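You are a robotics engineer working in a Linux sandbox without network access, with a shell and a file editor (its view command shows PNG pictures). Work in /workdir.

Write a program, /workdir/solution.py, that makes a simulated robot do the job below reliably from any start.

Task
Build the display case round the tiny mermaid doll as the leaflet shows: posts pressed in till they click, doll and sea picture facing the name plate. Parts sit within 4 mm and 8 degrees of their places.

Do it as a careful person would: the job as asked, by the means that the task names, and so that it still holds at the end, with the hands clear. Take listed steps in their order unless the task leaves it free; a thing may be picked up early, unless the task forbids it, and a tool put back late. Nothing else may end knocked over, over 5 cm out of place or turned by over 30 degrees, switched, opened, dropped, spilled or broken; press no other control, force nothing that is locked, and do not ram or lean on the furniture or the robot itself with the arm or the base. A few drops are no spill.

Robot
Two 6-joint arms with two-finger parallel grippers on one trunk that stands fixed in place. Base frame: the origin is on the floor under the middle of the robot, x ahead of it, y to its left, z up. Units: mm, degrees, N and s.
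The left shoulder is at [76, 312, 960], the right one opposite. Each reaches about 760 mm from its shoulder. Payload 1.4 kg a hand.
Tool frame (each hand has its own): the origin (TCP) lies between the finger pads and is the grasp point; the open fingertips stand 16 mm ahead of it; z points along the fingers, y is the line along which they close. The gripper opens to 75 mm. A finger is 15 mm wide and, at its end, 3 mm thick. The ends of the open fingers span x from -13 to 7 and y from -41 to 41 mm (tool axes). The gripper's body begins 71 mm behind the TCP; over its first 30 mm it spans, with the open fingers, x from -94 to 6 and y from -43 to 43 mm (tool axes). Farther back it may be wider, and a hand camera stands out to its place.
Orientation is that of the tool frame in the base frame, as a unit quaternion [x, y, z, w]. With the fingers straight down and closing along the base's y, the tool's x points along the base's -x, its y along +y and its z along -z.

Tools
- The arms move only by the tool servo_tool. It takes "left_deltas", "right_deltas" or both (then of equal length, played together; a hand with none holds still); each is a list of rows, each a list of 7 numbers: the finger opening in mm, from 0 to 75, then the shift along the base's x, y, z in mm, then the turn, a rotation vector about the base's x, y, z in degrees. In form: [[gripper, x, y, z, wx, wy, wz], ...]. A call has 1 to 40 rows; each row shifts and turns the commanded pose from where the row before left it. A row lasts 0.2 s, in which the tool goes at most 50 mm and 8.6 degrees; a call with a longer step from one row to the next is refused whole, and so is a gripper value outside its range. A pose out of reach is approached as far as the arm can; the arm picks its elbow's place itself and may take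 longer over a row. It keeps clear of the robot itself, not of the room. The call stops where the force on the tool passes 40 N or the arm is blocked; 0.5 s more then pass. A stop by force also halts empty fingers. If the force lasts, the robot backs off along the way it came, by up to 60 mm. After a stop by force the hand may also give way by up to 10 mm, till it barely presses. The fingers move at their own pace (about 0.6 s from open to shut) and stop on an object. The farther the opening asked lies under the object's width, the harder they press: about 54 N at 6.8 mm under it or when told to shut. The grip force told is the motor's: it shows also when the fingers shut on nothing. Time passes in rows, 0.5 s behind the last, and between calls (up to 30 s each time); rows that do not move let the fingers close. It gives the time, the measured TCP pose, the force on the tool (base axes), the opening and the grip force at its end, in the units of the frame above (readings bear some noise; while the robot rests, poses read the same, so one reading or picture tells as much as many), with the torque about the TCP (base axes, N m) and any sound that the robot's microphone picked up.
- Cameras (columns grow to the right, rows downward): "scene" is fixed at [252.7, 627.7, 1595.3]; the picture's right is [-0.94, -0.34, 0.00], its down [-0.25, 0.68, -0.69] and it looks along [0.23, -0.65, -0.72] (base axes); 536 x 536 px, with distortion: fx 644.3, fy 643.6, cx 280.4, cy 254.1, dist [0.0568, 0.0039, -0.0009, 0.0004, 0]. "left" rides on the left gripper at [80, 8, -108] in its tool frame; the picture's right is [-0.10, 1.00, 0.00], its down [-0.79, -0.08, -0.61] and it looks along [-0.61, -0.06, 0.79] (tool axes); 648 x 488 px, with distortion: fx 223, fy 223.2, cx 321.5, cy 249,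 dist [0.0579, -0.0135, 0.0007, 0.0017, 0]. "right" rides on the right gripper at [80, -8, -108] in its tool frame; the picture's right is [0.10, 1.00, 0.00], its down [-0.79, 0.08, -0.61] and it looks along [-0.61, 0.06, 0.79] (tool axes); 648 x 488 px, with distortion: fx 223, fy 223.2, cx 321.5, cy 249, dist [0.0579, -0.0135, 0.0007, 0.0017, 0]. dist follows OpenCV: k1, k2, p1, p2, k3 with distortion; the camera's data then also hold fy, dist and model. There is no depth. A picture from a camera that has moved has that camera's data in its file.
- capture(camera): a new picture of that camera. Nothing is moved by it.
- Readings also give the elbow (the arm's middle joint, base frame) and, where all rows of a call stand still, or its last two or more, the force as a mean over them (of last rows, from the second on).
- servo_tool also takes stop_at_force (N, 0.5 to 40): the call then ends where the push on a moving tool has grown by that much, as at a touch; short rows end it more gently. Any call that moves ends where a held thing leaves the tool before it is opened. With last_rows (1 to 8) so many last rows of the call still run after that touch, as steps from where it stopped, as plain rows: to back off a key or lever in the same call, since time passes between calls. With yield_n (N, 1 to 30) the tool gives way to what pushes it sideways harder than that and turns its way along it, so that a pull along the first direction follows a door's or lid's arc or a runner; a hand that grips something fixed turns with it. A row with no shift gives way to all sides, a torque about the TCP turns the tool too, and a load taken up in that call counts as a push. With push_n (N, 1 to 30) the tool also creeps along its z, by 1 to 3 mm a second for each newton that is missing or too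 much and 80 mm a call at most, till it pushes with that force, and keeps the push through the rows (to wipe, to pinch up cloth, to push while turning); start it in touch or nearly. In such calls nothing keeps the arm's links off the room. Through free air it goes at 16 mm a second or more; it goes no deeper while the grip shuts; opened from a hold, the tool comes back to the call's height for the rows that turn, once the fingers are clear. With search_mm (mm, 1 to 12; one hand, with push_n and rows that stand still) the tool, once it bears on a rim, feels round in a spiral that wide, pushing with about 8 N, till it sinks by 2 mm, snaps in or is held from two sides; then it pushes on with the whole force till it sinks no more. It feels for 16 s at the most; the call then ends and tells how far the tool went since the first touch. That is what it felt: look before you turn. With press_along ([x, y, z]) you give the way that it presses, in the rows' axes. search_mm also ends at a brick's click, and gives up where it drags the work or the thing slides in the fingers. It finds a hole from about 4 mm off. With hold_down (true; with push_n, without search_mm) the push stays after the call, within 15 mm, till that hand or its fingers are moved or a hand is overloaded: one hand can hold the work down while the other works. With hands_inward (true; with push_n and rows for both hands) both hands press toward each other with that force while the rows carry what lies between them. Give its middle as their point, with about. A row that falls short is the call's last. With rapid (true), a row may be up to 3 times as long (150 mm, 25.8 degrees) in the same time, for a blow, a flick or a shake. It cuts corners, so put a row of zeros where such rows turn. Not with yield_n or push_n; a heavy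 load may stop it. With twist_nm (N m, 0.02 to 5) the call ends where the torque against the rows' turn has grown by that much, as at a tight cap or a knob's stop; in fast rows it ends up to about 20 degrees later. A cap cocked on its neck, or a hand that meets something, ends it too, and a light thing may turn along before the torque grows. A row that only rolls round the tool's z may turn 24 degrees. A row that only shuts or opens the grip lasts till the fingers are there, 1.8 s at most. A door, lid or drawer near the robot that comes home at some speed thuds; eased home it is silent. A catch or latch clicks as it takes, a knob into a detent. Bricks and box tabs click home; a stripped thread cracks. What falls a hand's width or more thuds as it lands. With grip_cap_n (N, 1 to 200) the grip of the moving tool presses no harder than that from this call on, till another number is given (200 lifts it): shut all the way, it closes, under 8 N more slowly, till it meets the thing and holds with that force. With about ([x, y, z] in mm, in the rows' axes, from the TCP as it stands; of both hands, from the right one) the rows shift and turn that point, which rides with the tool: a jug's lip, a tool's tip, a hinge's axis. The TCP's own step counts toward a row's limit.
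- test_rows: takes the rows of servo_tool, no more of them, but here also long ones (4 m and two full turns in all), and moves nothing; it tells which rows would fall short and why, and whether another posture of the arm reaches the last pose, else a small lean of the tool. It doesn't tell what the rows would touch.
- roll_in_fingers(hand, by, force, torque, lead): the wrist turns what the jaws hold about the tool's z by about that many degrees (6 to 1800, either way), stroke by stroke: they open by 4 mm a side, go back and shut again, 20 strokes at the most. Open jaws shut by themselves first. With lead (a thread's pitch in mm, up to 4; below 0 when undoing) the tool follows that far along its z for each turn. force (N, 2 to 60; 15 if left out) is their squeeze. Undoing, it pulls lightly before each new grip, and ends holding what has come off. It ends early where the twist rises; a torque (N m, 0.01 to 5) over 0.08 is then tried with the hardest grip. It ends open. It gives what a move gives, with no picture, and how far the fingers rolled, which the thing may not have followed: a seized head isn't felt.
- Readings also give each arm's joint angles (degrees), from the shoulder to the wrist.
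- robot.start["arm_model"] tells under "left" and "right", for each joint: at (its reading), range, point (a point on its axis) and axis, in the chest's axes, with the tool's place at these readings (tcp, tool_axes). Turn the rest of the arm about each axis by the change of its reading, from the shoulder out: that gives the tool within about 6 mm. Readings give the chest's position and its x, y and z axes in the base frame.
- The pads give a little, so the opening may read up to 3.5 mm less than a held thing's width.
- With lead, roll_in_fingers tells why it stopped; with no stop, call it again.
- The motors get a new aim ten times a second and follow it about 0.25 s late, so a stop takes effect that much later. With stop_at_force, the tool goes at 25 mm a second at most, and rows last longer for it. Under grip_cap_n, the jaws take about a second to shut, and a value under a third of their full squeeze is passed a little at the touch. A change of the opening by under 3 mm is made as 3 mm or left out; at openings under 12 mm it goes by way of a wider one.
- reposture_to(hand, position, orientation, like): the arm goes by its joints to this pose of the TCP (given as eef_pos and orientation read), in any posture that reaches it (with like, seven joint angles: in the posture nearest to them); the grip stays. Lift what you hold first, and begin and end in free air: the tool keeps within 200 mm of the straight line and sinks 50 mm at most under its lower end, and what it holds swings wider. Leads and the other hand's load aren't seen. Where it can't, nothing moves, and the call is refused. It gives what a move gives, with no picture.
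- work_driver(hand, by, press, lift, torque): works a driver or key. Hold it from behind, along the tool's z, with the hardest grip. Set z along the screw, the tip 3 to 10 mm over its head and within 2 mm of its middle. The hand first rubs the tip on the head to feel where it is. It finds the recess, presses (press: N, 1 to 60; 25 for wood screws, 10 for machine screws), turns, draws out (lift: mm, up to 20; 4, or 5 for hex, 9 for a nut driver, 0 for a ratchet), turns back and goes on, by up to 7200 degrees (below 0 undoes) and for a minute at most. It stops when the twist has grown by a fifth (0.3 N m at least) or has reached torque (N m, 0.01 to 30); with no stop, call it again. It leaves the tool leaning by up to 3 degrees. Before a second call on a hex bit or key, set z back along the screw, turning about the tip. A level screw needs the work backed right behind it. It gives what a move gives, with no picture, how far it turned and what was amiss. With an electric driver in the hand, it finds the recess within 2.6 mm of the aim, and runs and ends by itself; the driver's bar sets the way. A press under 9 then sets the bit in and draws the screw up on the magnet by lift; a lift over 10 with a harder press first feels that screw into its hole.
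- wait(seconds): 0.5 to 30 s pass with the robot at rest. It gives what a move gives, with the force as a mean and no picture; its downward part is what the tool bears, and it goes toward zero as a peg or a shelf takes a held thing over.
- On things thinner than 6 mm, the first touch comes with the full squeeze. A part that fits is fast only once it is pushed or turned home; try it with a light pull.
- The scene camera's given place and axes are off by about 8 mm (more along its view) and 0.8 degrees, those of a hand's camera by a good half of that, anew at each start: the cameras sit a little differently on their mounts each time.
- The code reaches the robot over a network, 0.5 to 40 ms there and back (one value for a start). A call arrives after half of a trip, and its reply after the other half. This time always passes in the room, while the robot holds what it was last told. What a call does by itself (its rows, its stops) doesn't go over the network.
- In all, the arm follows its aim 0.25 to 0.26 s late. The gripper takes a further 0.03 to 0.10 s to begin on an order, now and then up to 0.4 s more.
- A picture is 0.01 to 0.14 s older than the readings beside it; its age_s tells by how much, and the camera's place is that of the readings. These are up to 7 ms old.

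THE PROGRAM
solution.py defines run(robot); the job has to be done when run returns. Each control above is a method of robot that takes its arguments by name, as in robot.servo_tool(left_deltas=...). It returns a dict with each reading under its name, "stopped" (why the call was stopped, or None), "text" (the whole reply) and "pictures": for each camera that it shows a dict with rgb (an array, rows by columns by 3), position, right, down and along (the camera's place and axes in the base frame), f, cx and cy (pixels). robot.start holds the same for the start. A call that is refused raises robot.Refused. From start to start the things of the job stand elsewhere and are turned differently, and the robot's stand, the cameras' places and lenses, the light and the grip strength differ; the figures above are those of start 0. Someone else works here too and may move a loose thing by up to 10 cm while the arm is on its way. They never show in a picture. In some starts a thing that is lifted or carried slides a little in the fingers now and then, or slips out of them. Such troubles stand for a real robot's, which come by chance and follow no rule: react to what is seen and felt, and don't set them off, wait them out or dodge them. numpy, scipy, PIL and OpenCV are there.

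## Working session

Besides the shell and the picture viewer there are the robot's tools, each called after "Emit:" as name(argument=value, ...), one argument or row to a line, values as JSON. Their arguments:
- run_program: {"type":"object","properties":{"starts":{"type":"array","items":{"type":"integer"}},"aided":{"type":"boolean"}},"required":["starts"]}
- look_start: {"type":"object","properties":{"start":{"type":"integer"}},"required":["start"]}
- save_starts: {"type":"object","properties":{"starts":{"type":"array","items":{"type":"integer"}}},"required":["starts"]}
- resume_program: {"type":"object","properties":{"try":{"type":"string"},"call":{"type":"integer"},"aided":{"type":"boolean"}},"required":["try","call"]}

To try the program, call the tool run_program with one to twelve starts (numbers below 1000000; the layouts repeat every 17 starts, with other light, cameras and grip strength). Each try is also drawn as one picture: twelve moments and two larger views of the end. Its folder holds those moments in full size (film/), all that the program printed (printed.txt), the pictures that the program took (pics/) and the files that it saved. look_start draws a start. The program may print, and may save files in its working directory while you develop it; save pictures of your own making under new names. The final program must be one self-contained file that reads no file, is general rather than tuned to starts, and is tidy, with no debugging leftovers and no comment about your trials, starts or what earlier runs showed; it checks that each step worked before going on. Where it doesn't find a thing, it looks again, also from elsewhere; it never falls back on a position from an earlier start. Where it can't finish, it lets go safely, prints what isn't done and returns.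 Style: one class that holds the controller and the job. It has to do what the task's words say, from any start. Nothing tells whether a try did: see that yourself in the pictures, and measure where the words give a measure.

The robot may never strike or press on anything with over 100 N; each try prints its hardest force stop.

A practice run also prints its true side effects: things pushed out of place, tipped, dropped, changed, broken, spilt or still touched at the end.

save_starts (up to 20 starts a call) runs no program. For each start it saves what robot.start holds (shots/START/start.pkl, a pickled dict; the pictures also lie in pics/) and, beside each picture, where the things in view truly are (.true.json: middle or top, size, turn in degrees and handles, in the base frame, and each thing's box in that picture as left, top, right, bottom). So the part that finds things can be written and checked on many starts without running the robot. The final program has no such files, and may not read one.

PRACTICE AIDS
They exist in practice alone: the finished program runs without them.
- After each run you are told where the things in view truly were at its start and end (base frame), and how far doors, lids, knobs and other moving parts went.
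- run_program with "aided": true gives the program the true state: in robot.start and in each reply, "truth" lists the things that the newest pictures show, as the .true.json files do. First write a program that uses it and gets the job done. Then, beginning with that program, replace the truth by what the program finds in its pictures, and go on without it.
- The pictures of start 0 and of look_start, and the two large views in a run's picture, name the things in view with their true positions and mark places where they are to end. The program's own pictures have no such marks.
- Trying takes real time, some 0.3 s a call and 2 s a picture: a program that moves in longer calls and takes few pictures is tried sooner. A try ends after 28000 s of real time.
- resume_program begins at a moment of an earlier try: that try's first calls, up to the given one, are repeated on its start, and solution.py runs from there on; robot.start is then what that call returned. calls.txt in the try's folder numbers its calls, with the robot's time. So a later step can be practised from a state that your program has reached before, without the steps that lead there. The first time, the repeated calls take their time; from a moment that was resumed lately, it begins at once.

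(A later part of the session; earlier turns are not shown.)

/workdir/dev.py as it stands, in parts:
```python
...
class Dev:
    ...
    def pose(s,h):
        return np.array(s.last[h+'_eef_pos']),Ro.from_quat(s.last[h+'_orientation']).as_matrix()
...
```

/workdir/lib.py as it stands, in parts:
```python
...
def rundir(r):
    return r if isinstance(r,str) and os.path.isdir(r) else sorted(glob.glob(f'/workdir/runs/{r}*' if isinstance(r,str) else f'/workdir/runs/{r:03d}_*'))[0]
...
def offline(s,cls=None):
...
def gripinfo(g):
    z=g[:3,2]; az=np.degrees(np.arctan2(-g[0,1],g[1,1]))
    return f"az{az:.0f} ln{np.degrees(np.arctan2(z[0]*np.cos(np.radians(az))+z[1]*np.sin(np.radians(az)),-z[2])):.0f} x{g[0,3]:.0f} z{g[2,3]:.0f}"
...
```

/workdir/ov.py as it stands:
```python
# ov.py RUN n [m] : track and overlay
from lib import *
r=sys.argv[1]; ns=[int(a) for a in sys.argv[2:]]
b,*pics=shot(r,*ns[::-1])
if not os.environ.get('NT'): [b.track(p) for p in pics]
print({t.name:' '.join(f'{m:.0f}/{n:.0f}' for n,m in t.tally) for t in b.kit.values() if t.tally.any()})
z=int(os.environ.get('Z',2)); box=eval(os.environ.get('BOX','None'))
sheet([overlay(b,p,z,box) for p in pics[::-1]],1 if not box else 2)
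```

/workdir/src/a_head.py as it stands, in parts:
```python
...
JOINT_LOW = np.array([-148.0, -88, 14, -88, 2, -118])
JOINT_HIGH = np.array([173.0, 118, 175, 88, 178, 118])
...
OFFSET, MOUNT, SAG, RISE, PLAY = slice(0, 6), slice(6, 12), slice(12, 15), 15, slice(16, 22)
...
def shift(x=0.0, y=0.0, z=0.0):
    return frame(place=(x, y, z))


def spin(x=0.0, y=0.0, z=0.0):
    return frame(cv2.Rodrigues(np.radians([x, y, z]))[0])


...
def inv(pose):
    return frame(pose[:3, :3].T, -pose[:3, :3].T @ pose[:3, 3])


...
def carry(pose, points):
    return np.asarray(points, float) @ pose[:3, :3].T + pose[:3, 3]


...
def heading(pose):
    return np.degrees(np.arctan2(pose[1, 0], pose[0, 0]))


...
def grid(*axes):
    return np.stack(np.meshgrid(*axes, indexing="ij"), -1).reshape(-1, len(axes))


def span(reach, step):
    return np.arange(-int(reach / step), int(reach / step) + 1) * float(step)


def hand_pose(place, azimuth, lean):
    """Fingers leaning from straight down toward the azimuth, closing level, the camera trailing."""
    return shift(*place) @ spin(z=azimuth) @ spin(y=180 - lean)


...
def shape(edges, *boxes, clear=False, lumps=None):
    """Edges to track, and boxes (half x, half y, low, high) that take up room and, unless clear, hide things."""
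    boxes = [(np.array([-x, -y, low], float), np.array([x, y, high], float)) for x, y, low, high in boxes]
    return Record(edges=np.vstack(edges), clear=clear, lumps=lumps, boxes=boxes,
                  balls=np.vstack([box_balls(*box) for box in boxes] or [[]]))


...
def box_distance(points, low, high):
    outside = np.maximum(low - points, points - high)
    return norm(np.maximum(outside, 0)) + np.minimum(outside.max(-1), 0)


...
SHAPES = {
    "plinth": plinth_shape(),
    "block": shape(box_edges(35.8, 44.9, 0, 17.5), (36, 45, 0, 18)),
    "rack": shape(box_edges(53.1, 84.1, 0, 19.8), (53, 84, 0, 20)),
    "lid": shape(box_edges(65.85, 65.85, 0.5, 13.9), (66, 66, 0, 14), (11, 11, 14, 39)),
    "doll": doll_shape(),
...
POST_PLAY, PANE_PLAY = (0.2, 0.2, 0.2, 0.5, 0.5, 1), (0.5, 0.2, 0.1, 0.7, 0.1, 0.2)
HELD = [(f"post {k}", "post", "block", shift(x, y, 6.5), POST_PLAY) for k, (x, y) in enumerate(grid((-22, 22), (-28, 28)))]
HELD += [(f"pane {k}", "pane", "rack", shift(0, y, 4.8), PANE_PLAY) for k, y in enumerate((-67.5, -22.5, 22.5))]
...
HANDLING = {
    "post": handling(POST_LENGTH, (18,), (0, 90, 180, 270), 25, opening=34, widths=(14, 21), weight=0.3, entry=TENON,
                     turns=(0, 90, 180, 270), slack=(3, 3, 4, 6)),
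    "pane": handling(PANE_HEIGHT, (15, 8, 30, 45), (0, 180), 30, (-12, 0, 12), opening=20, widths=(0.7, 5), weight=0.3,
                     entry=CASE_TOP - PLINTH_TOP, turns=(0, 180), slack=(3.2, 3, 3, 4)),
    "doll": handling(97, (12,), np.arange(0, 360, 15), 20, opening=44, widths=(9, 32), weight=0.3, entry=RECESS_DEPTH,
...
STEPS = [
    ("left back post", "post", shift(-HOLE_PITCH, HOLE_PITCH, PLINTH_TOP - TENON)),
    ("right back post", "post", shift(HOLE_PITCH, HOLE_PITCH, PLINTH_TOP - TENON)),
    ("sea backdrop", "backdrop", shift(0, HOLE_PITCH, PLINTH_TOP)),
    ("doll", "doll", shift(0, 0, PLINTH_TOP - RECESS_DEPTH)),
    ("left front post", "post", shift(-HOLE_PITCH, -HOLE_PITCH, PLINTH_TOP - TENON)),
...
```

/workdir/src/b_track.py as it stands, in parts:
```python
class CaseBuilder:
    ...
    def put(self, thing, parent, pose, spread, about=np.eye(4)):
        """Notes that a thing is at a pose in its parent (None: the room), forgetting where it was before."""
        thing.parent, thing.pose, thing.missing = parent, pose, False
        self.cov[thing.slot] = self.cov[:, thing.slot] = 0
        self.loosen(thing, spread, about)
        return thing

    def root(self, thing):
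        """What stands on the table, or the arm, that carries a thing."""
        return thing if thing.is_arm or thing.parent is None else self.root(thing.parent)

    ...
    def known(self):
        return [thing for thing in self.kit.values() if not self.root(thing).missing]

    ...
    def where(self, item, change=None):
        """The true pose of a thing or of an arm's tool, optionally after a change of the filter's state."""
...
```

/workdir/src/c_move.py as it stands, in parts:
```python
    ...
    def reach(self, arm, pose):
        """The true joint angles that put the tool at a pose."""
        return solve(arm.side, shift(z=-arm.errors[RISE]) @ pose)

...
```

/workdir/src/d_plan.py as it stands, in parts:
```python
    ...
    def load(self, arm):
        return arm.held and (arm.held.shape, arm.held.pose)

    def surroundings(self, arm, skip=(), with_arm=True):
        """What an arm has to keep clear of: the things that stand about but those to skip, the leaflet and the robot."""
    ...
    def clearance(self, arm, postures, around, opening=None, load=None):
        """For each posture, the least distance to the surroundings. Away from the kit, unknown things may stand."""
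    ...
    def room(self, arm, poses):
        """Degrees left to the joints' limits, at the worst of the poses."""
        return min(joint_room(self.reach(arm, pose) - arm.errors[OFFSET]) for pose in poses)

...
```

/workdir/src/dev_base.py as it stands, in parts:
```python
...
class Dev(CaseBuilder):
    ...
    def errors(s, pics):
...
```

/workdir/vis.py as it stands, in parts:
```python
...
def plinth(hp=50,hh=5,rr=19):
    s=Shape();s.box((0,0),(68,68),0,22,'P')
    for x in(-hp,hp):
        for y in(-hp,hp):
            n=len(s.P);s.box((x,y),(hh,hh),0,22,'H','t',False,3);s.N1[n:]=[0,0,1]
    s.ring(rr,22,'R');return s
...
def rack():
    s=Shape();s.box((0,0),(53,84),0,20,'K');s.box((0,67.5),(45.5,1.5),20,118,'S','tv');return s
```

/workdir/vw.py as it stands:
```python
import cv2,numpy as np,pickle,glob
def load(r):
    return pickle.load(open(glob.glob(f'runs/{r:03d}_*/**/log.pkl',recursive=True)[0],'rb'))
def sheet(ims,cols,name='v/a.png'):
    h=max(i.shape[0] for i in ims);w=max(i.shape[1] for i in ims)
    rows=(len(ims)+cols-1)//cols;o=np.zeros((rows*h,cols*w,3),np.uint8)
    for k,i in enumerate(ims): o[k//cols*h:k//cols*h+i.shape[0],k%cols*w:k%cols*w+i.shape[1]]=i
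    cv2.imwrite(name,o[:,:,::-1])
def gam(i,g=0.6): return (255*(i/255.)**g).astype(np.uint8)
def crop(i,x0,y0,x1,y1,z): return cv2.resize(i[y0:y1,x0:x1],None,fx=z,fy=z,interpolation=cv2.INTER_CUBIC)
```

```bash
cd /workdir && cat >> lib.py <<'E'
def ck(run,name,cls=None):
    b=(cls or CaseBuilder).__new__(cls or CaseBuilder); b.__dict__.update(pickle.load(open(f'{rundir(run)}/ck_{name}.pkl','rb')))
    for t in b.kit.values(): t.shape=SHAPES[t.kind]
    return b
E
cat > t14.py <<'E'
from lib import *
b=ck('020_start18','sea_backdrop'); rack=b.kit['rack']; bd=b.kit['backdrop']
print([a.errors[OFFSET] for a in b.arms])
pl=b.where(b.plinth); present=rack.pose
others = np.vstack([carry(b.where(t), t.shape.balls[:, :3]) for t in b.known() if b.root(t) is not rack])
print((inv(pl)@present)[:3,3],heading(inv(pl)@present))
how=HANDLING['backdrop']
for d in range(0,121,15):
    for bear in (0,-12,12,-24):
        rack.pose=shift(*-d*(pl@spin(z=bear))[:3,1])@present
        print(round(box_distance(carry(inv(rack.pose), others), *rack.shape.boxes[0]).min()),round(carry(inv(pl), rack.pose[:3, 3])[1]),end=' | ')
    rack.pose=shift(*-d*(pl)[:3,1])@present
    out=[]
    for arm in b.arms:
        best=max((min(b.room(arm,[b.where(bd)@g,shift(z=dp+26)@b.where(bd)@g]),b.room(arm,[pl@STEPS[2][2]@shift(z=z)@g for z in (0,129)])),gripinfo(g)) for g,dp,l in how.grips)
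        out.append(best)
    print(d,out)
rack.pose=present
for arm in b.arms:
    print(arm.name,sorted([(round(b.room(arm,[pl@STEPS[2][2]@shift(z=z)@g for z in (0,129)]),1),gripinfo(g)) for g,dp,l in how.grips])[-6:])
E
python3 t14.py
```

```text
[array([ 2.37, -2.03, -0.16, -4.14,  0.7 , -0.13]), array([-1.62,  0.58, -0.24,  1.89,  1.93, -0.32])]
[-162.26   41.38    0.  ] -11.341522551388172
47 41 | 47 41 | 47 41 | 47 41 | 0 [(np.float64(-25.396806475533992), 'az180 ln0 x12 z68'), (np.float64(13.180785657294745), 'az180 ln65 x12 z105')]
44 26 | 47 27 | 41 27 | 50 28 | 15 [(np.float64(-20.110234190142407), 'az180 ln0 x0 z68'), (np.float64(17.322944957558715), 'az180 ln65 x12 z105')]
41 11 | 47 12 | 35 12 | 54 14 | 30 [(np.float64(-8.654831515497548), 'az180 ln-5 x0 z68'), (np.float64(20.595643402879016), 'az180 ln65 x12 z105')]
38 -4 | 48 -3 | 29 -3 | 57 0 | 45 [(np.float64(-1.3144967188292753), 'az180 ln-15 x12 z68'), (np.float64(23.362674738037164), 'az180 ln65 x12 z105')]
37 -19 | 49 -17 | 24 -17 | 61 -13 | 60 [(np.float64(1.6390046988245643), 'az180 ln-20 x12 z68'), (np.float64(25.783135839308557), 'az180 ln65 x12 z105')]
37 -34 | 52 -32 | 21 -32 | 67 -27 | 75 [(np.float64(3.2510827867299383), 'az180 ln-25 x12 z68'), (np.float64(27.94316987370133), 'az180 ln65 x12 z105')]
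37 -49 | 55 -47 | 18 -47 | 74 -41 | 90 [(np.float64(6.184259733815793), 'az180 ln-25 x12 z68'), (np.float64(29.895325572635542), 'az180 ln65 x12 z105')]
37 -64 | 59 -61 | 15 -61 | 80 -55 | 105 [(np.float64(7.3864273542299514), 'az180 ln-30 x12 z68'), (np.float64(31.674187147723543), 'az180 ln65 x12 z105')]
37 -79 | 62 -76 | 12 -76 | 86 -68 | 120 [(np.float64(8.917527221575654), 'az180 ln-30 x12 z68'), (np.float64(33.30372357368251), 'az180 ln65 x12 z105')]
left [(np.float64(15.4), 'az180 ln-50 x0 z68'), (np.float64(15.7), 'az180 ln-45 x12 z68'), (np.float64(15.8), 'az-0 ln65 x12 z83'), (np.float64(17.1), 'az-0 ln60 x12 z68'), (np.float64(17.6), 'az180 ln-50 x12 z68'), (np.float64(19.2), 'az-0 ln65 x12 z68')]
right [(np.float64(36.2), 'az180 ln65 x-12 z68'), (np.float64(36.5), 'az180 ln65 x0 z83'), (np.float64(36.6), 'az180 ln65 x12 z98'), (np.float64(37.5), 'az180 ln65 x0 z68'), (np.float64(37.7), 'az180 ln65 x12 z83'), (np.float64(38.7), 'az180 ln65 x12 z68')]
```

```bash
cd /workdir && cat > t14.py <<'E'
from lib import *
b=ck('020_start18','sea_backdrop'); rack=b.kit['rack']; bd=b.kit['backdrop']
pl=b.where(b.plinth); present=rack.pose; G=pl@STEPS[2][2]
for d in (60,):
  rack.pose=shift(*-d*(pl)[:3,1])@present
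  for arm in b.arms:
    for az in (0,180):
      for ln in range(-50,66,10):
        best=None
        for x,dp in product((-12,0,12),(8,15,30,45)):
            g=hand_pose((x,0,113-dp),az,ln); S=b.where(bd)
            poses=[S@g,shift(z=dp+26)@S@g,G@g,G@shift(z=129)@g]
            J=np.array([b.reach(arm,p)-arm.errors[OFFSET] for p in poses]); R=np.minimum((J-JOINT_LOW)*[1,1,.5,1,1,1],JOINT_HIGH-J)
            cl=[b.clearance(arm,[b.reach(arm,shift(z=z)@e@g) for z in (0,15,dp+26)],b.surroundings(arm,['backdrop'],False),20).min() for e in (S,G)]
            sc=min(R.min(),*cl)
            if best is None or sc>best[0]: best=(sc,x,dp,[f'j{r.argmin()+1}:{r.min():.0f}' for r in R],np.round(cl))
        if best[0]>-15: print(d,arm.name,az,ln,best[1:])
E
python3 t14.py; python3 - <<'E'
import pickle
s=pickle.load(open('/workdir/shots/1/start.pkl','rb'))
print([(j['range']) for j in s['arm_model']['left']['joints']] if 'joints' in s['arm_model']['left'] else s['arm_model']['left'])
E
```

```text
60 left 0 20 (-12, 45, ['j6:13', 'j4:4', 'j3:24', 'j4:-11'], array([11.,  9.]))
60 left 0 30 (12, 45, ['j6:11', 'j4:0', 'j3:26', 'j4:-1'], array([10.,  6.]))
60 left 0 40 (12, 8, ['j4:-1', 'j4:-9', 'j3:26', 'j4:-8'], array([22., 12.]))
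60 left 180 -30 (12, 8, ['j4:1', 'j4:-6', 'j6:22', 'j4:-1'], array([15.,  1.]))
60 left 180 -20 (12, 45, ['j4:15', 'j4:2', 'j6:19', 'j4:3'], array([10.,  1.]))
60 left 180 -10 (-12, 45, ['j4:18', 'j4:4', 'j6:19', 'j4:-4'], array([10.,  1.]))
60 left 180 0 (-12, 45, ['j4:23', 'j4:10', 'j6:16', 'j4:-13'], array([12.,  1.]))
60 right 180 50 (12, 8, ['j3:11', 'j3:6', 'j3:35', 'j3:25'], array([20., -1.]))
60 right 180 60 (-12, 30, ['j3:16', 'j3:14', 'j3:38', 'j3:32'], array([ 3., -2.]))
{'at': [-43.04, 23.19, 0.0, 83.32, 72.94, 90.71, -42.58], 'range': [[-148.0, 173.0], [-88.0, 118.0], [0.0, 0.0], [2.0, 175.0], [-88.0, 88.0], [2.0, 178.0], [-118.0, 118.0]], 'point': [[60.0, 300.0, -40.9], [74.6, 313.6, 0.0], [74.6, 313.6, 0.0], [150.6, 384.6, 242.7], [334.8, 556.5, 230.6], [364.2, 584.0, 157.0], [335.2, 557.6, 121.3]], 'axis': [[0.0, 0.0, -1.0], [-0.6824, 0.7309, 0.0], [0.0, 0.0, 0.0], [-0.6824, 0.7309, 0.0], [-0.6824, 0.7309, 0.0], [0.7309, 0.6824, 0.0096], [0.0014, -0.0156, 0.9999]], 'slides': [False, False, False, False, False, False, False], 'tcp': [291.1, 559.3, -9.7], 'tool_axes': [[-1.0, -0.008, 0.0013], [-0.008, 0.9998, 0.0156], [-0.0014, 0.0156, -0.9999]]}
```

```bash
cd /workdir && cat > t15.py <<'E'
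from lib import *
# best min(room, clear) for backdrop by variant, j4 offset -3.5 (bad case)
GR=[(hand_pose((x,0,113-dp),az,ln),dp,x,ln,az) for dp,az,ln,x in grid((8,15,22,30,38,45),(0,180),np.arange(-65,66,5),span(24,8))]
def best(b,d,turn,early,hov,rise,xs=24):
    rack=b.kit['rack']; pl=b.where(b.plinth); present=rack.pose; rack.pose=shift(*-d*pl[:3,1])@present@spin(z=turn)
    S=b.where(b.kit['backdrop']); G=pl@STEPS[2][2]; opts=[]
    for arm in b.arms:
        for g,dp,x,ln,az in GR:
            if abs(x)>xs: continue
            r=b.room(arm,[G@shift(z=115+hov)@g])
            if r>-4:
                r=min(r,b.room(arm,[S@g,shift(z=dp+rise)@S@g,G@shift(z=early)@g]))
                if r>-4: opts.append((r,arm,g,dp,x,ln,az))
    top=(-9,'')
    ar={a.name:b.surroundings(a,['backdrop'],False) for a in b.arms}
    for r,arm,g,dp,x,ln,az in sorted(opts,key=lambda o:-o[0]):
        if r<=top[0]: break
        cl=b.clearance(arm,[b.reach(arm,shift(z=z)@e@g) for e in (S,G@shift(z=early)) for z in (0,15,dp+rise)],ar[arm.name],20).min()
        if cl>4: top=(r,f'{arm.name[0]}{az:.0f}/{ln:.0f}/{x:.0f}/{dp:.0f}')
    rack.pose=present
    return f'{top[0]:3.0f} {top[1]:17s}'
for st in map(int,sys.argv[1:]):
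    b=offline(st)
    for a in b.arms: a.errors[OFFSET]=[0,-1,0,-3.5,0,0]
    for k in (0,1): b.put(b.kit[f'post {k}'],b.plinth,STEPS[k][2],np.zeros(6))
    y=(inv(b.plinth.pose)@b.kit['rack'].pose)[1,3]
    print(f'{st:2d} y{y:4.0f}',best(b,y+30,0,0,14,26,16),best(b,y+30,0,0,14,26),best(b,y+60,0,0,10,22),best(b,y+60,0,20,10,22),best(b,y+30,0,20,10,22),best(b,0,0,20,10,22),flush=True)
E
(python3 t15.py 0 1 2 3 4 5 6 7 8 > o1.txt 2>&1 &) ; python3 t15.py 9 10 11 12 13 14 15 16 > o2.txt 2>&1; sleep 15; cat o1.txt o2.txt
```

```text
 0 y  37  20 l0/55/16/30        20 l0/55/16/30        22 l0/55/16/30        25 r180/50/24/8       21 l0/60/24/8          5 l180/-30/24/8    
 1 y  41   6 l0/30/8/45          6 l0/30/8/45          9 l0/35/16/45        22 r180/65/-24/8      17 r180/65/-24/8      -9                  
 2 y  71  31 l0/30/8/38         31 l0/30/8/38         31 l0/30/8/38         33 l0/30/16/45        32 l0/30/16/45        27 l0/25/16/38      
 3 y  75  26 r180/45/0/8        26 r180/45/0/8        29 r180/45/0/8        36 r180/60/-24/8      33 r180/50/24/15      14 r180/65/-24/8    
 4 y 100  10 l0/35/16/45        10 l0/35/16/45        13 l0/40/16/45        17 r180/65/-24/8      11 l0/35/16/45        -9                  
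 5 y  15  19 l0/55/16/22        19 l0/55/16/22        22 r180/45/16/8       31 r180/65/-24/8      21 r180/50/16/8       12 l180/-40/16/8    
 6 y  33   8 l0/40/16/45         8 l0/40/16/45         9 l0/40/16/45        10 l0/45/16/45        10 l0/45/16/45         7 l180/-20/24/38   
 7 y  69  18 l0/40/16/45        18 l0/40/16/45        18 l0/40/16/45        18 l0/40/16/45        19 l0/40/16/45         6 l180/-20/24/8    
 8 y  78  14 l0/45/16/38        14 l0/45/16/38        15 l0/50/16/30        17 l0/45/16/45        16 l0/45/16/45        -9                  
 9 y  24  39 l0/40/16/38        39 l0/40/16/38        37 l0/40/16/22        37 l0/40/16/22        39 l0/40/16/38        40 l0/40/16/38      
10 y  40  19 l0/55/16/15        19 l0/55/16/15        22 l0/55/16/30        22 l0/55/16/30        20 l0/50/16/38         2 l180/-30/24/8    
11 y  96  18 l0/40/16/45        18 l0/40/16/45        18 l0/40/16/45        18 l0/40/16/45        19 l0/40/16/45        -9                  
12 y  65  16 r180/45/16/8       16 r180/45/16/8       22 r180/45/16/8       30 r180/65/-24/8      24 r180/50/24/8       -9                  
13 y  16  21 l0/65/8/15         21 l0/65/8/15         24 r180/40/16/8       34 r180/65/-24/8      28 r180/50/24/8       22 r180/65/-24/8    
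14 y  17  12 l0/40/16/45        12 l0/40/16/45        14 l0/40/16/45        14 l0/40/16/45        12 l0/40/16/45         7 l180/-20/24/38   
15 y  30  11 l0/45/16/38        11 l0/45/16/38        12 l0/50/16/30        14 l0/50/16/38        13 l0/45/16/45         2 l180/-20/24/30   
16 y  66  40 l0/40/16/45        40 l0/40/16/45        37 l0/45/16/8         37 l0/45/16/8         40 l0/40/16/38        39 l0/40/16/38      
```

```bash
cd /workdir && awk '/===== sea backdrop/,/===== doll/' runs/020_start21/log.txt | grep -v '^route\|^viewp\|-> None cpu0' | cut -c1-200 | head -90
```

```text
===== sea backdrop 232.9
choose((backdrop),plinth,[ 0. 50. 22.]y0) -> [backdrop left az-0 ln25 x0 z68 rooms [3. 6.] clear 11 worth -27.4] cpu0 
choose((backdrop),plinth,[ 0. 50. 22.]y0) -> [backdrop left az-0 ln30 x0 z68 rooms [5. 9.] clear 12 worth -17.8] cpu0 
choose((backdrop),plinth,[ 0. 50. 22.]y0) -> [backdrop left az-0 ln30 x0 z68 rooms [9. 9.] clear 12 worth -14.5] cpu0 
choose((pane 0),None,[375.8 256.8 735.3]y-104) -> [pane 0 left az180 ln20 x0 z83 rooms [23. 29.] clear 15 worth -8.9] cpu0 
   #216 t=240.7 r n=22 p=[366.7  15.2 890.8] lag=[-2.6  1.8  8.7  1.3 -0.5  0.5] F=[ 6.6  4.2 -1.4] w=74.9
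   #217 t=247.5 l n=29 p=[491.8 235.2 894.2] lag=[ 1.8  0.6 -3.6  0.9  0.7 -0.9] F=[-9.7  2.3 -1.1] w=20.1
  track l65 rack:84 pane0:79 pane1:84 pane2:77 backdrop:82 LOOSE:all LOOSE:pane 1[ 0  0  0  0  0 -1] LOOSE:pane 2[-1  0  0  0  0 -1] 
  track r66 plinth:85 doll:83 rack:69 post1:67 post2:76 post3:85 pane0:67 pane2:62 backdrop:71 
all_in_place(pane 0) -> True cpu0 
   #220 t=250.5 l n=10 p=[496.2 236.  819.3] lag=[ -4.8   1.9 -11.1   1.2   1.3  -0.9] F=[ 1.3 -0.2  2.1] w=20.1
  track l67 rack:86 pane0:88 pane1:70 pane2:70 backdrop:86 
   #222 t=251.5 l n=2 p=[495.2 236.1 818. ] lag=[ -9.9   3.  -10.9   1.1   2.5  -0.9] F=[ 1.  -0.2  2.3] w=20.1
   #223 t=252.5 l n=1 p=[494.3 235.7 818. ] lag=[ -9.    2.8 -10.6   1.1   2.4  -0.8] F=[0.1 0.6 3.5] w=1.9
  track l68 rack:87 pane0:85 pane1:70 pane2:68 backdrop:88 
  track r69 plinth:91 doll:62 rack:70 post2:78 post3:72 pane0:67 pane2:57 backdrop:71 
pick() -> True cpu1 astray [ -8.3 120.3   0.   -0.3  -0.2  -0.2]
   #226 t=254.8 l n=7 p=[489.  236.5 819. ] lag=[-11.9   2.7   5.4   0.9   1.5  -0.7] F=[11.1 -1.5 -0.9] w=1.9
  track l70 rack:83 pane0:92 pane1:66 pane2:68 backdrop:81 
  track r71 plinth:89 doll:75 rack:66 post1:67 post2:78 post3:96 pane0:63 pane1:100 pane2:54 backdrop:77 LOOSE:pane 1[ 0  1  0  0  0 -2] 
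   #229 t=257.5 l n=9 p=[482.8 237.7 822. ] lag=[-21.5   3.6   2.5   1.1   4.1  -0.6] F=[ 9.9 -1.1 -1.8] w=2.3
  track l72 rack:76 pane0:94 pane1:48 pane2:66 backdrop:87 
  track r73 plinth:88 doll:77 rack:84 post2:78 post3:100 pane0:59 pane1:83 pane2:68 backdrop:95 LOOSE:pane 1[ 0  1 -1  0 -2 -5] LOOSE:pane 2[ 0  0  0  0  2 -2] LOOSE:backdrop[ 0  0  1 -1  0  0]  OFF p
   #232 t=260.3 l n=9 p=[477.7 238.4 823.3] lag=[-23.8   3.3   0.7   1.    4.8  -0.7] F=[ 8.1 -0.3 -1.2] w=2.3
  track l74 rack:82 pane0:94 pane1:63 pane2:66 backdrop:85 LOOSE:pane 1[-2  0  1 -1  1  7] LOOSE:pane 2[ 0  1  0  0 -2  2] 
  track r75 plinth:89 doll:69 rack:80 post2:81 post3:81 pane0:54 pane1:46 pane2:70 backdrop:92 LOOSE:pane 2[ 0  0  0  0  1 -1] 
   #235 t=263.0 l n=9 p=[474.2 238.7 825.2] lag=[-25.9   2.8  -0.9   0.9   5.3  -0.8] F=[ 9.7 -1.2 -1.1] w=2.3
  track l76 rack:82 pane0:91 pane1:61 pane2:67 backdrop:76  OFF pane 0[ 1.  3. -6.]y-0t6
  track r77 plinth:88 doll:62 rack:78 post2:74 post3:100 pane0:64 pane1:39 pane2:61 backdrop:78 LOOSE:post 3[0 0 0 0 0 0]  OFF pane 0[ 2.  2. -6.]y-0t6
   #238 t=265.8 l n=9 p=[472.2 238.2 824.8] lag=[-28.5   2.3  -1.9   0.9   5.8  -0.8] F=[ 9.7 -0.2 -1.9] w=2.3
  track l78 rack:78 pane0:93 pane1:59 pane2:69 backdrop:79 
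  track r79 plinth:89 doll:77 rack:70 post2:81 post3:99 pane0:73 pane1:38 pane2:79 backdrop:93 LOOSE:pane 2[0 1 0 0 1 3] LOOSE:backdrop[ 0  0  1  0 -1  0] 
   #241 t=268.7 l n=10 p=[470.3 238.  822.9] lag=[-30.7   2.8  -2.5   0.8   6.3  -0.7] F=[ 9.5 -1.1 -0.5] w=2.3
  track l80 rack:78 pane0:96 pane1:62 pane2:59 backdrop:79 
  track r81 plinth:90 doll:77 rack:76 post2:76 post3:81 pane0:77 pane1:62 pane2:72 backdrop:81 LOOSE:pane 1[ 1  0  1  0 -3  1]  OFF pane 1[4. 4. 1.]y1t0
   #244 t=271.6 l n=10 p=[468.3 238.5 823.1] lag=[-30.4   2.1  -1.4   0.7   6.1  -0.8] F=[ 7.5 -0.4 -1.5] w=2.3
  track l82 rack:81 pane0:94 pane1:65 pane2:74 backdrop:82 LOOSE:pane 2[ 0  1  0  1 -1 -1] 
  track r83 plinth:90 doll:46 rack:82 post2:82 post3:76 pane0:91 pane1:74 pane2:65 backdrop:77 LOOSE:post 2[ 1 -1  0  1  2  1] LOOSE:pane 1[ 1  0  1 -1 -4  1] 
   #247 t=274.6 l n=10 p=[465.3 238.3 822.9] lag=[-29.    1.7  -1.5   0.7   6.3  -0.8] F=[ 6.1 -0.8 -0.7] w=2.3
  track l84 rack:81 post2:6 pane0:89 pane1:47 pane2:67 backdrop:78  OFF pane 1[5. 4. 2.]y2t0
  track r85 plinth:85 doll:46 rack:82 post2:81 post3:99 pane0:79 pane1:71 pane2:43 backdrop:93 LOOSE:post 3[0 0 0 0 0 1] LOOSE:backdrop[ 0  0  0  0 -2  0]  OFF pane 1[6. 4. 2.]y3t0
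   #250 t=277.3 l n=9 p=[462.5 238.7 822.5] lag=[-29.6   1.7  -1.9   0.7   6.1  -0.9] F=[ 8.5 -0.8 -1.1] w=2.3
  track l86 rack:80 post2:7 pane0:93 pane1:44 pane2:68 backdrop:87 LOOSE:backdrop[ 0  0 -1  0  2  0]  OFF pane 1[5. 5. 2.]y3t0
  track r87 plinth:89 doll:75 rack:74 post1:50 post2:84 post3:93 pane0:78 pane1:79 pane2:61 backdrop:61 LOOSE:pane 2[ 0 -1  1 -1 -1 -3]  OFF pane 1[5. 5. 2.]y2t0
   #253 t=280.1 l n=9 p=[459.2 238.7 823.9] lag=[-28.8   1.4  -1.1   0.5   5.9  -0.9] F=[ 8.9 -0.6 -1.2] w=2.3
  track l88 rack:82 post2:10 pane0:96 pane1:33 pane2:68 backdrop:83  OFF pane 1[5. 5. 2.]y2t0
  track r89 plinth:78 doll:58 rack:77 post1:18 post2:84 post3:87 pane0:95 pane1:80 pane2:58 backdrop:63 LOOSE:pane 0[ 0  0  0  0 -1  1] LOOSE:pane 1[ 0 -1  0  0  0 -2]  OFF post 2[ 4.  4. -2.]y-1t0 pa
   #256 t=281.8 l n=3 p=[462.3 239.  824.7] lag=[-0.7 -0.6  1.2  0.1  0.2 -0.1] F=[ 3.2  0.1 -0.4] w=2.3
   #257 t=282.8 l n=1 p=[462.2 238.3 824.6] lag=[-0.7 -0.4  1.2  0.1  0.2 -0.1] F=[ 0.6  0.5 -1.2] w=20.1
   #258 t=285.3 l n=10 p=[460.5 240.1 899.2] lag=[ 4.1 -2.8 13.4 -0.5 -1.8 -0.2] F=[ 0.2  0.5 -2.6] w=20.1
  track l90 rack:83 pane0:72 pane1:29 pane2:74 backdrop:81  OFF pane 1[5. 6. 2.]y0t0
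  track r91 plinth:84 doll:58 rack:72 post1:8 post2:85 post3:88 pane0:88 pane1:78 pane2:64 backdrop:59  OFF post 2[ 4.  5. -2.]y-1t0 pane 1[4. 6. 2.]y0t0
slide_rack([441.2 240.3 730. ]y-104) -> False cpu7 
arrange_rack((backdrop),[ 0. 50. 22.]y0) -> False cpu9 
choose((backdrop),plinth,[ 0. 50. 22.]y0) -> [backdrop left az-0 ln25 x0 z68 rooms [4. 5.] clear 11 worth -25.3] cpu0 
choose((backdrop),plinth,[ 0. 50. 22.]y0) -> [backdrop left az-0 ln30 x0 z68 rooms [6. 9.] clear 11 worth -18.1] cpu0 
choose((backdrop),plinth,[ 0. 50. 22.]y0) -> [backdrop left az-0 ln30 x0 z68 rooms [9. 9.] clear 11 worth -15.5] cpu0 
choose((pane 0),None,[366.7 256.  736.1]y-104) -> [pane 0 left az180 ln30 x0 z68 rooms [26. 24.] clear 22 worth -6.5] cpu0 
   #261 t=288.9 r n=3 p=[357.1  13.2 890.9] lag=[-1.   1.8  7.6  0.5 -1.2 -0.2] F=[ 7.1  2.1 -0.5] w=74.9
   #262 t=290.3 l n=4 p=[462.  240.2 893. ] lag=[ 3.6 -0.2 -0.9  0.9 -0.2  0.7] F=[-6.8  3.5 -1.7] w=20.1
  track l92 rack:94 pane0:80 pane1:33 pane2:67 backdrop:88  OFF pane 1[4. 6. 2.]y0t0
  track r93 plinth:87 doll:77 rack:74 post1:94 post2:85 post3:100 pane0:93 pane1:79 pane2:63 backdrop:86 LOOSE:backdrop[ 0  1  0  1  1 -1]  OFF post 2[ 4.  5. -2.]y-1t0 pane 1[4. 6. 2.]y0t0
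all_in_place(pane 0) -> True cpu0 
   #265 t=291.6 l n=2 p=[467.5 239.3 896.6] lag=[ 6.6 -1.  -2.4  0.6 -1.   0.3] F=[-6.5  3.8 -0.8] w=20.1
   #266 t=292.5 l n=2 p=[465.7 240.9 895.6] lag=[-6.1  1.1 -9.3  1.1  1.9 -0.5] F=[-1.2  1.1  2.5] w=20.1
   #267 t=295.4 l n=12 p=[465.4 240.2 804.2] lag=[ -5.1  -1.3 -10.   -0.1   1.4  -0.6] F=[ 1.6 -0.2  3.2] w=20.1
  track l94 rack:83 post2:4 pane0:77 pane1:9 pane2:67 backdrop:95  OFF post 2[ 4.  5. -2.]y-1t0 pane 1[4. 6. 2.]y0t0
   #269 t=296.5 l n=1 p=[464.7 240.5 804.3] lag=[-5.2 -1.3 -9.9 -0.1  1.4 -0.6] F=[0.5 0.3 3.5] w=2.3
  track l95 rack:87 post2:7 pane0:83 pane1:12 pane2:65 backdrop:96  OFF post 2[ 4.  5. -2.]y-1t0 pane 1[4. 7. 2.]y0t0
  track r96 plinth:88 doll:77 rack:75 post1:94 post2:85 post3:100 pane0:93 pane1:80 pane2:66 backdrop:84 LOOSE:all  OFF post 2[ 4.  5. -2.]y-1t0 pane 1[4. 6. 2.]y-0t0
pick() -> True cpu1 astray [ -6.1 104.2  -9.2  -0.4  -0.4  -0.7]
   #272 t=298.9 l n=7 p=[453.1 242.6 804.9] lag=[-6.  -1.5  4.8 -0.2  0.4  0. ] F=[ 7.6 -1.8 -1.6] w=2.3
TRUE MOVE sea backdrop [599.0, 214.0, 791.0] -103.0 -> [589.0, 216.0, 791.0] -103.0 0
TRUE MOVE slotted block [533.0, 229.0, 740.0] -103.0 -> [522.0, 231.0, 740.0] -103.0 0
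  track l97 rack:79 pane0:89 pane1:40 pane2:70 backdrop:96  OFF pane 1[8. 5. 2.]y0t4
  track r98 plinth:86 doll:77 rack:76 post1:85 post2:86 post3:100 pane0:50 pane1:78 backdrop:74 LOOSE:pane 1[ 0 -1  0  4  0 -1]  OFF post 2[ 4.  5. -2.]y-1t0 pane 1[3. 6. 2.]y-1t4
   #275 t=301.4 l n=8 p=[436.  246.  805.3] lag=[-9.2 -1.3  3.8  0.1  1.1  0.1] F=[ 7.2 -1.8 -3. ] w=1.9
TRUE MOVE sea backdrop [589.0, 216.0, 791.0] -103.0 -> [571.0, 219.0, 791.0] -103.0 0
TRUE MOVE slotted block [522.0, 231.0, 740.0] -103.0 -> [505.0, 235.0, 740.0] -103.0 0
  track l99 rack:80 pane0:95 pane1:61 pane2:74 backdrop:96 LOOSE:pane 1[ 2  0  0 -1  3  0] 
  track r100 plinth:85 doll:77 rack:77 post1:96 post2:85 post3:97 pane0:78 pane1:63 pane2:44 backdrop:54  OFF post 2[ 4.  5. -2.]y-1t0
   #278 t=303.9 l n=8 p=[421.7 248.2 805.9] lag=[-6.2  0.5  4.   0.4  0.3  0.1] F=[ 7.4 -1.2 -3. ] w=1.9
TRUE MOVE sea backdrop [571.0, 219.0, 791.0] -103.0 -> [557.0, 221.0, 791.0] -103.0 0
TRUE MOVE slotted block [505.0, 235.0, 740.0] -103.0 -> [491.0, 236.0, 740.0] -103.0 0
  track l101 rack:79 pane0:92 pane1:78 pane2:75 backdrop:92 LOOSE:pane 1[ 1  0 -2  1  2 -1] 
  track r102 plinth:89 doll:85 rack:80 post1:80 post2:84 post3:100 pane0:72 pane1:77 pane2:65 backdrop:70 LOOSE:post 3[0 0 0 0 0 1]  OFF post 2[ 4.  5. -2.]y-1t0
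   #281 t=306.4 l n=8 p=[404.5 253.  806.1] lag=[-8.8  0.5  3.1  0.7  1.   0. ] F=[ 6.9 -0.6 -2.2] w=1.9
TRUE MOVE sea backdrop [557.0, 221.0, 791.0] -103.0 -> [540.0, 225.0, 791.0] -103.0 0
TRUE MOVE slotted block [491.0, 236.0, 740.0] -103.0 -> [473.0, 240.0, 740.0] -103.0 0
  track l103 rack:81 pane0:91 pane1:84 pane2:77 backdrop:84 
```

```bash
cd /workdir && awk '/===== front pane/,/===== lid/' runs/020_start21/log.txt | grep -v '^route\|^viewp\|-> None cpu0$\|TRUE MOVE\|^   #' | sed 's/post[0-9]:[0-9]* //g; s/LOOSE:\(post\|pane [12]\|backd\|doll\)[^]]*\]//g; s/ \+/ /g' | cut -c1-170 | sed -n '60,135p'
```

```text
 track l301 plinth:100 rack:84 pane0:99 
 track r302 plinth:88 doll:56 lid:88 rack:78 pane0:15 pane1:68 pane2:82 backdrop:66 
 track l303 plinth:100 rack:78 pane0:95 
 track r304 plinth:86 doll:61 lid:88 rack:90 pane0:76 pane1:85 pane2:72 backdrop:70 LOOSE:all LOOSE:pane 0[ 1 -1 2 3 -4 -2] 
 track l305 plinth:87 rack:91 pane0:91 
 track r306 plinth:87 doll:59 lid:88 rack:87 pane0:72 pane1:85 pane2:72 backdrop:66 LOOSE:pane 0[ 1 0 -1 -1 -3 -2] 
slide_rack([561.3 221.6 730. ]y-104) -> False cpu6 
arrange_rack((pane 0),[ 0. -50. 22.]y0) -> False cpu6 
choose((pane 0),plinth,[ 0. -50. 22.]y0) -> [pane 0 left az180 ln30 x0 z98 rooms [10. 19.] clear 19 worth -7.1] cpu0 
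choose((pane 0),None,[492.8 233. 739. ]y-106) -> [pane 0 left az180 ln25 x0 z83 rooms [17. 9.] clear 15 worth -13.6] cpu0 
 track l307 rack:94 pane0:75 
 track r308 plinth:90 doll:59 lid:88 rack:89 pane0:63 pane1:85 pane2:78 backdrop:64 
all_in_place(pane 0) -> True cpu0 
 track l309 rack:83 pane0:83 LOOSE:pane 0[ 1 0 -1 0 3 0] 
 track l310 rack:80 pane0:74 
 track r311 plinth:89 doll:56 lid:88 rack:87 pane0:71 pane1:97 pane2:100 backdrop:71 LOOSE:pane 0[ 1 0 1 1 -3 -1] 
pick() -> True cpu1 astray [ 6.3 -35.6 -4.5 2.4 -0.3 0.5]
 track l312 rack:81 pane0:63 
 track r313 plinth:88 doll:61 lid:88 rack:87 pane1:91 pane2:100 backdrop:71 
 track l314 rack:81 pane0:66 
 track r315 plinth:82 doll:57 lid:88 rack:72 pane1:97 pane2:95 backdrop:67 
 track l316 rack:94 pane0:70 
 track r317 plinth:84 doll:57 lid:88 rack:73 pane1:97 pane2:75 backdrop:59 OFF post 2[-0. 1. -2.]y5t0
 track l318 rack:86 pane0:60 
 track r319 plinth:75 doll:59 lid:88 rack:81 pane0:100 pane1:100 pane2:76 backdrop:64 LOOSE:all LOOSE:pane 0[ 0 -1 0 4 1 2] OFF post 2[-0. 1. -2.]y5t0 pane 0[-6. -3. 4.]y
slide_rack([561.3 221.6 730. ]y-104) -> True cpu3 
arrange_rack((pane 0),[ 0. -50. 22.]y0) -> True cpu3 
choose((pane 0),plinth,[ 0. -50. 22.]y0) -> [pane 0 left az180 ln30 x0 z98 rooms [23. 19.] clear 20 worth -4.9] cpu0 
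 track l320 rack:89 pane0:76 LOOSE:pane 0[ 1 -2 0 -6 1 -1] OFF pane 0[-2. -5. 4.]y-1t4
 track r321 plinth:81 lid:82 rack:76 block:68 pane0:52 pane1:46 pane2:86 backdrop:68 OFF post 2[-0. 1. -2.]y5t0 pane 0[-3. -6. 4.]y-1t4
all_in_place(pane 0) -> True cpu1 
 track l322 rack:89 pane0:79 pane2:38 LOOSE:pane 0[ 0 2 -1 1 1 1] OFF post 2[-0. 1. -2.]y5t0 pane 0[-2. -7. 4.]y-0t4
 track l323 rack:84 pane0:66 pane2:48 OFF post 2[-0. 1. -2.]y5t0 pane 0[-3. -6. 4.]y-2t5
 track r324 plinth:83 lid:85 rack:76 block:69 pane0:39 pane1:46 pane2:84 backdrop:74 OFF post 2[-0. 1. -2.]y5t0 pane 0[-4. -6. 4.]y-2t5
pick() -> True cpu1 astray [158.2 -77.8 -13.5 3.1 -5.9 173. ]
 track l325 rack:90 pane0:61 OFF pane 0[-4. -7. 5.]y-2t5
 track r326 plinth:84 lid:83 rack:74 block:69 pane0:44 pane1:49 pane2:94 backdrop:72 OFF post 2[-0. 1. -2.]y5t0 pane 0[-4. -7. 5.]y-2t5
lift() -> True cpu0 astray [158.1 -76.6 37. 3.2 -6.1 173.3]
 track l327 plinth:89 doll:72 lid:95 block:84 pane0:64 pane1:76 pane2:81 backdrop:97 LOOSE:block[-2 0 0 0 0 0] OFF pane 0[2. 9. 6.]y-2t2
 track r328 plinth:86 lid:83 rack:79 block:67 pane0:60 pane1:49 pane2:78 backdrop:71 LOOSE:block[ 2 1 0 0 0 -1] LOOSE:pane 0[-8 -3 -3 -1 2 1] OFF post 2[-0. 1. -2.]y5t0 p
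all_in_place(plinth) -> True cpu1 
 track l329 plinth:85 doll:79 lid:99 block:56 pane0:56 pane1:94 pane2:93 backdrop:87 LOOSE:plinth[ 2 -1 0 0 0 0] OFF post 2[-0. 0. -2.]y5t0 pane 0[4. 5. 2.]y-0t1
 track r330 plinth:82 lid:84 rack:75 block:65 pane0:53 pane1:50 pane2:86 backdrop:76 LOOSE:all OFF post 2[-0. 0. -2.]y5t0 pane 0[4. 3. 2.]y-0t1
 track l331 plinth:84 doll:82 lid:96 block:76 pane0:58 pane1:82 pane2:90 backdrop:86 LOOSE:plinth[ 2 -1 0 0 0 0] LOOSE:block[-2 -1 0 0 0 1] OFF post 2[-0. 1. -2.]y6t0 pan
 track r332 plinth:86 lid:84 rack:82 block:65 pane0:50 pane1:47 pane2:87 backdrop:63 LOOSE:block[2 0 0 0 0 0] OFF post 2[-0. 1. -2.]y6t0 pane 0[4. 3. 1.]y-0t0
 track l333 plinth:56 doll:80 lid:99 block:75 pane0:48 pane1:71 pane2:93 backdrop:91 LOOSE:block[-2 -1 0 0 0 1] OFF post 2[-0. 1. -2.]y6t0 pane 0[4. 3. 1.]y0t0
 track r334 plinth:82 lid:84 rack:81 block:68 pane0:47 pane1:50 pane2:79 backdrop:71 LOOSE:block[2 0 0 0 0 0] OFF post 2[-0. 1. -2.]y6t0 pane 0[4. 3. 1.]y0t0
align() -> None cpu2 astray [ -1.7 -0.1 115.5 -0.1 0.3 0. ]
 track l335 plinth:81 doll:85 lid:99 block:82 pane0:62 pane1:51 pane2:89 backdrop:89 LOOSE:block[-2 0 0 0 0 0] OFF post 2[-0. -0. -2.]y6t0
 track r336 plinth:81 lid:83 rack:83 block:38 pane0:43 pane1:54 pane2:83 backdrop:65 OFF post 2[-0. -0. -2.]y5t0
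lower(105.00,4) -> 115.64 cpu1 astray [ -1.2 -0.6 115.6 -0.7 0.6 0.3]
seat_pane() -> False cpu1 astray [ -1.2 -0.6 115.6 -0.7 0.6 0.3]
 track l337 plinth:77 doll:81 lid:98 block:83 pane0:52 pane1:94 pane2:86 backdrop:90 OFF post 2[-0. -0. -2.]y5t0
 track r338 plinth:85 lid:83 rack:86 block:34 pane0:54 pane1:46 pane2:79 backdrop:62 OFF post 2[-0. -0. -2.]y5t0
all_in_place(plinth) -> True cpu1 
 track l339 plinth:58 doll:85 lid:99 block:72 pane0:61 pane1:87 pane2:93 backdrop:90 OFF post 2[-0. -0. -2.]y5t0 pane 0[4. 1. 2.]y0t0
 track r340 plinth:85 lid:83 rack:85 block:71 pane0:42 pane1:49 pane2:80 backdrop:58 LOOSE:block[2 0 0 0 0 0] OFF post 2[-0. -0. -2.]y5t0 pane 0[4. 1. 2.]y-0t0
 track l341 plinth:56 doll:83 lid:99 block:80 pane0:60 pane1:73 pane2:82 backdrop:91 LOOSE:block[-2 0 0 0 0 1] OFF post 2[-0. -0. -2.]y5t0 pane 0[4. 2. 1.]y0t0
 track r342 plinth:79 lid:84 rack:85 block:67 pane0:43 pane1:49 pane2:72 backdrop:56 LOOSE:block[2 0 0 0 0 0] OFF post 2[-0. -0. -2.]y5t0 pane 0[4. 2. 1.]y0t0
align() -> None cpu1 astray [ -0.1 -1.1 116.4 -0.2 0.2 0.2]
 track l343 plinth:82 doll:85 lid:96 block:59 pane0:65 pane1:61 pane2:92 backdrop:90 OFF post 2[-0. -0. -2.]y5t0 pane 0[4. 2. 1.]y0t0
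 track r344 plinth:84 lid:85 rack:85 block:70 pane0:42 pane1:58 pane2:85 backdrop:63 OFF post 2[-0. -0. -2.]y5t0 pane 0[4. 2. 1.]y0t0
lower(105.00,4) -> 115.89 cpu1 astray [ -0.4 -0.8 115.9 -0.8 0.4 0.2]
seat_pane() -> False cpu1 astray [ -0.4 -0.8 115.9 -0.8 0.4 0.2]
 track l345 plinth:74 doll:82 lid:99 block:79 pane0:51 pane1:77 pane2:96 backdrop:91 LOOSE:block[-2 0 0 0 0 0] OFF post 2[-0. -0. -2.]y5t0 pane 0[4. 1. 2.]y0t0
 track r346 plinth:83 lid:83 rack:85 block:52 pane0:45 pane1:67 pane2:84 backdrop:73 OFF post 2[-0. -0. -2.]y5t0 pane 0[4. 1. 2.]y0t0
all_in_place(plinth) -> True cpu1 
 track l347 plinth:51 doll:86 lid:99 block:78 pane0:63 pane1:77 pane2:91 backdrop:86 OFF post 2[-0. -0. -2.]y5t0 pane 0[4. 2. 1.]y0t0
 track r348 plinth:74 lid:83 rack:81 block:72 pane0:46 pane1:51 pane2:86 backdrop:73 LOOSE:block[ 2 0 0 0 0 -1] OFF post 2[-0. -0. -2.]y5t0 pane 0[4. 2. 1.]y0t0
 track l349 plinth:76 doll:84 lid:99 block:78 pane0:61 pane1:56 pane2:92 backdrop:90 LOOSE:block[-2 -1 0 0 0 0] OFF post 2[-0. -0. -2.]y5t0 pane 0[4. 3. 1.]y-0t0
 track r350 plinth:81 lid:82 rack:84 block:69 pane0:43 pane1:68 pane2:84 backdrop:71 LOOSE:block[2 0 0 0 0 0] OFF post 2[-0. -0. -2.]y5t0 pane 0[4. 2. 1.]y-0t0
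align() -> None cpu1 astray [ -1.8 -0.5 115.3 0. 0.5 0. ]
 track l351 plinth:79 doll:84 lid:99 block:63 pane0:52 pane1:68 pane2:93 backdrop:90 OFF post 2[-0. -0. -2.]y5t0 pane 0[4. 2. 0.]y0t1
 track r352 plinth:81 lid:81 rack:89 block:66 pane0:45 pane1:65 pane2:85 backdrop:62 OFF post 2[-0. -0. -2.]y5t0 pane 0[4. 2. 0.]y0t1
lower(105.00,4) -> 114.76 cpu1 astray [ -1. -0.8 114.8 -0.4 0.6 0.1]
seat_pane() -> False cpu1 astray [ -1. -0.8 114.8 -0.4 0.6 0.1]
```

```bash
cd /workdir && NT=1 Z=2 python3 ov.py 020_start21 345 346
```

```text
{'plinth': '30/37 127/151', 'doll': '106/124 0/0', 'lid': '122/127 167/196', 'rack': '0/0 54/64', 'block': '39/66 31/44', 'post 0': '74/80 118/138', 'post 1': '69/96 71/138', 'post 2': '9/31 14/27', 'post 3': '20/28 96/138', 'pane 0': '35/53 47/112', 'pane 1': '23/38 21/36', 'pane 2': '41/44 46/54', 'backdrop': '51/56 30/48'}
```

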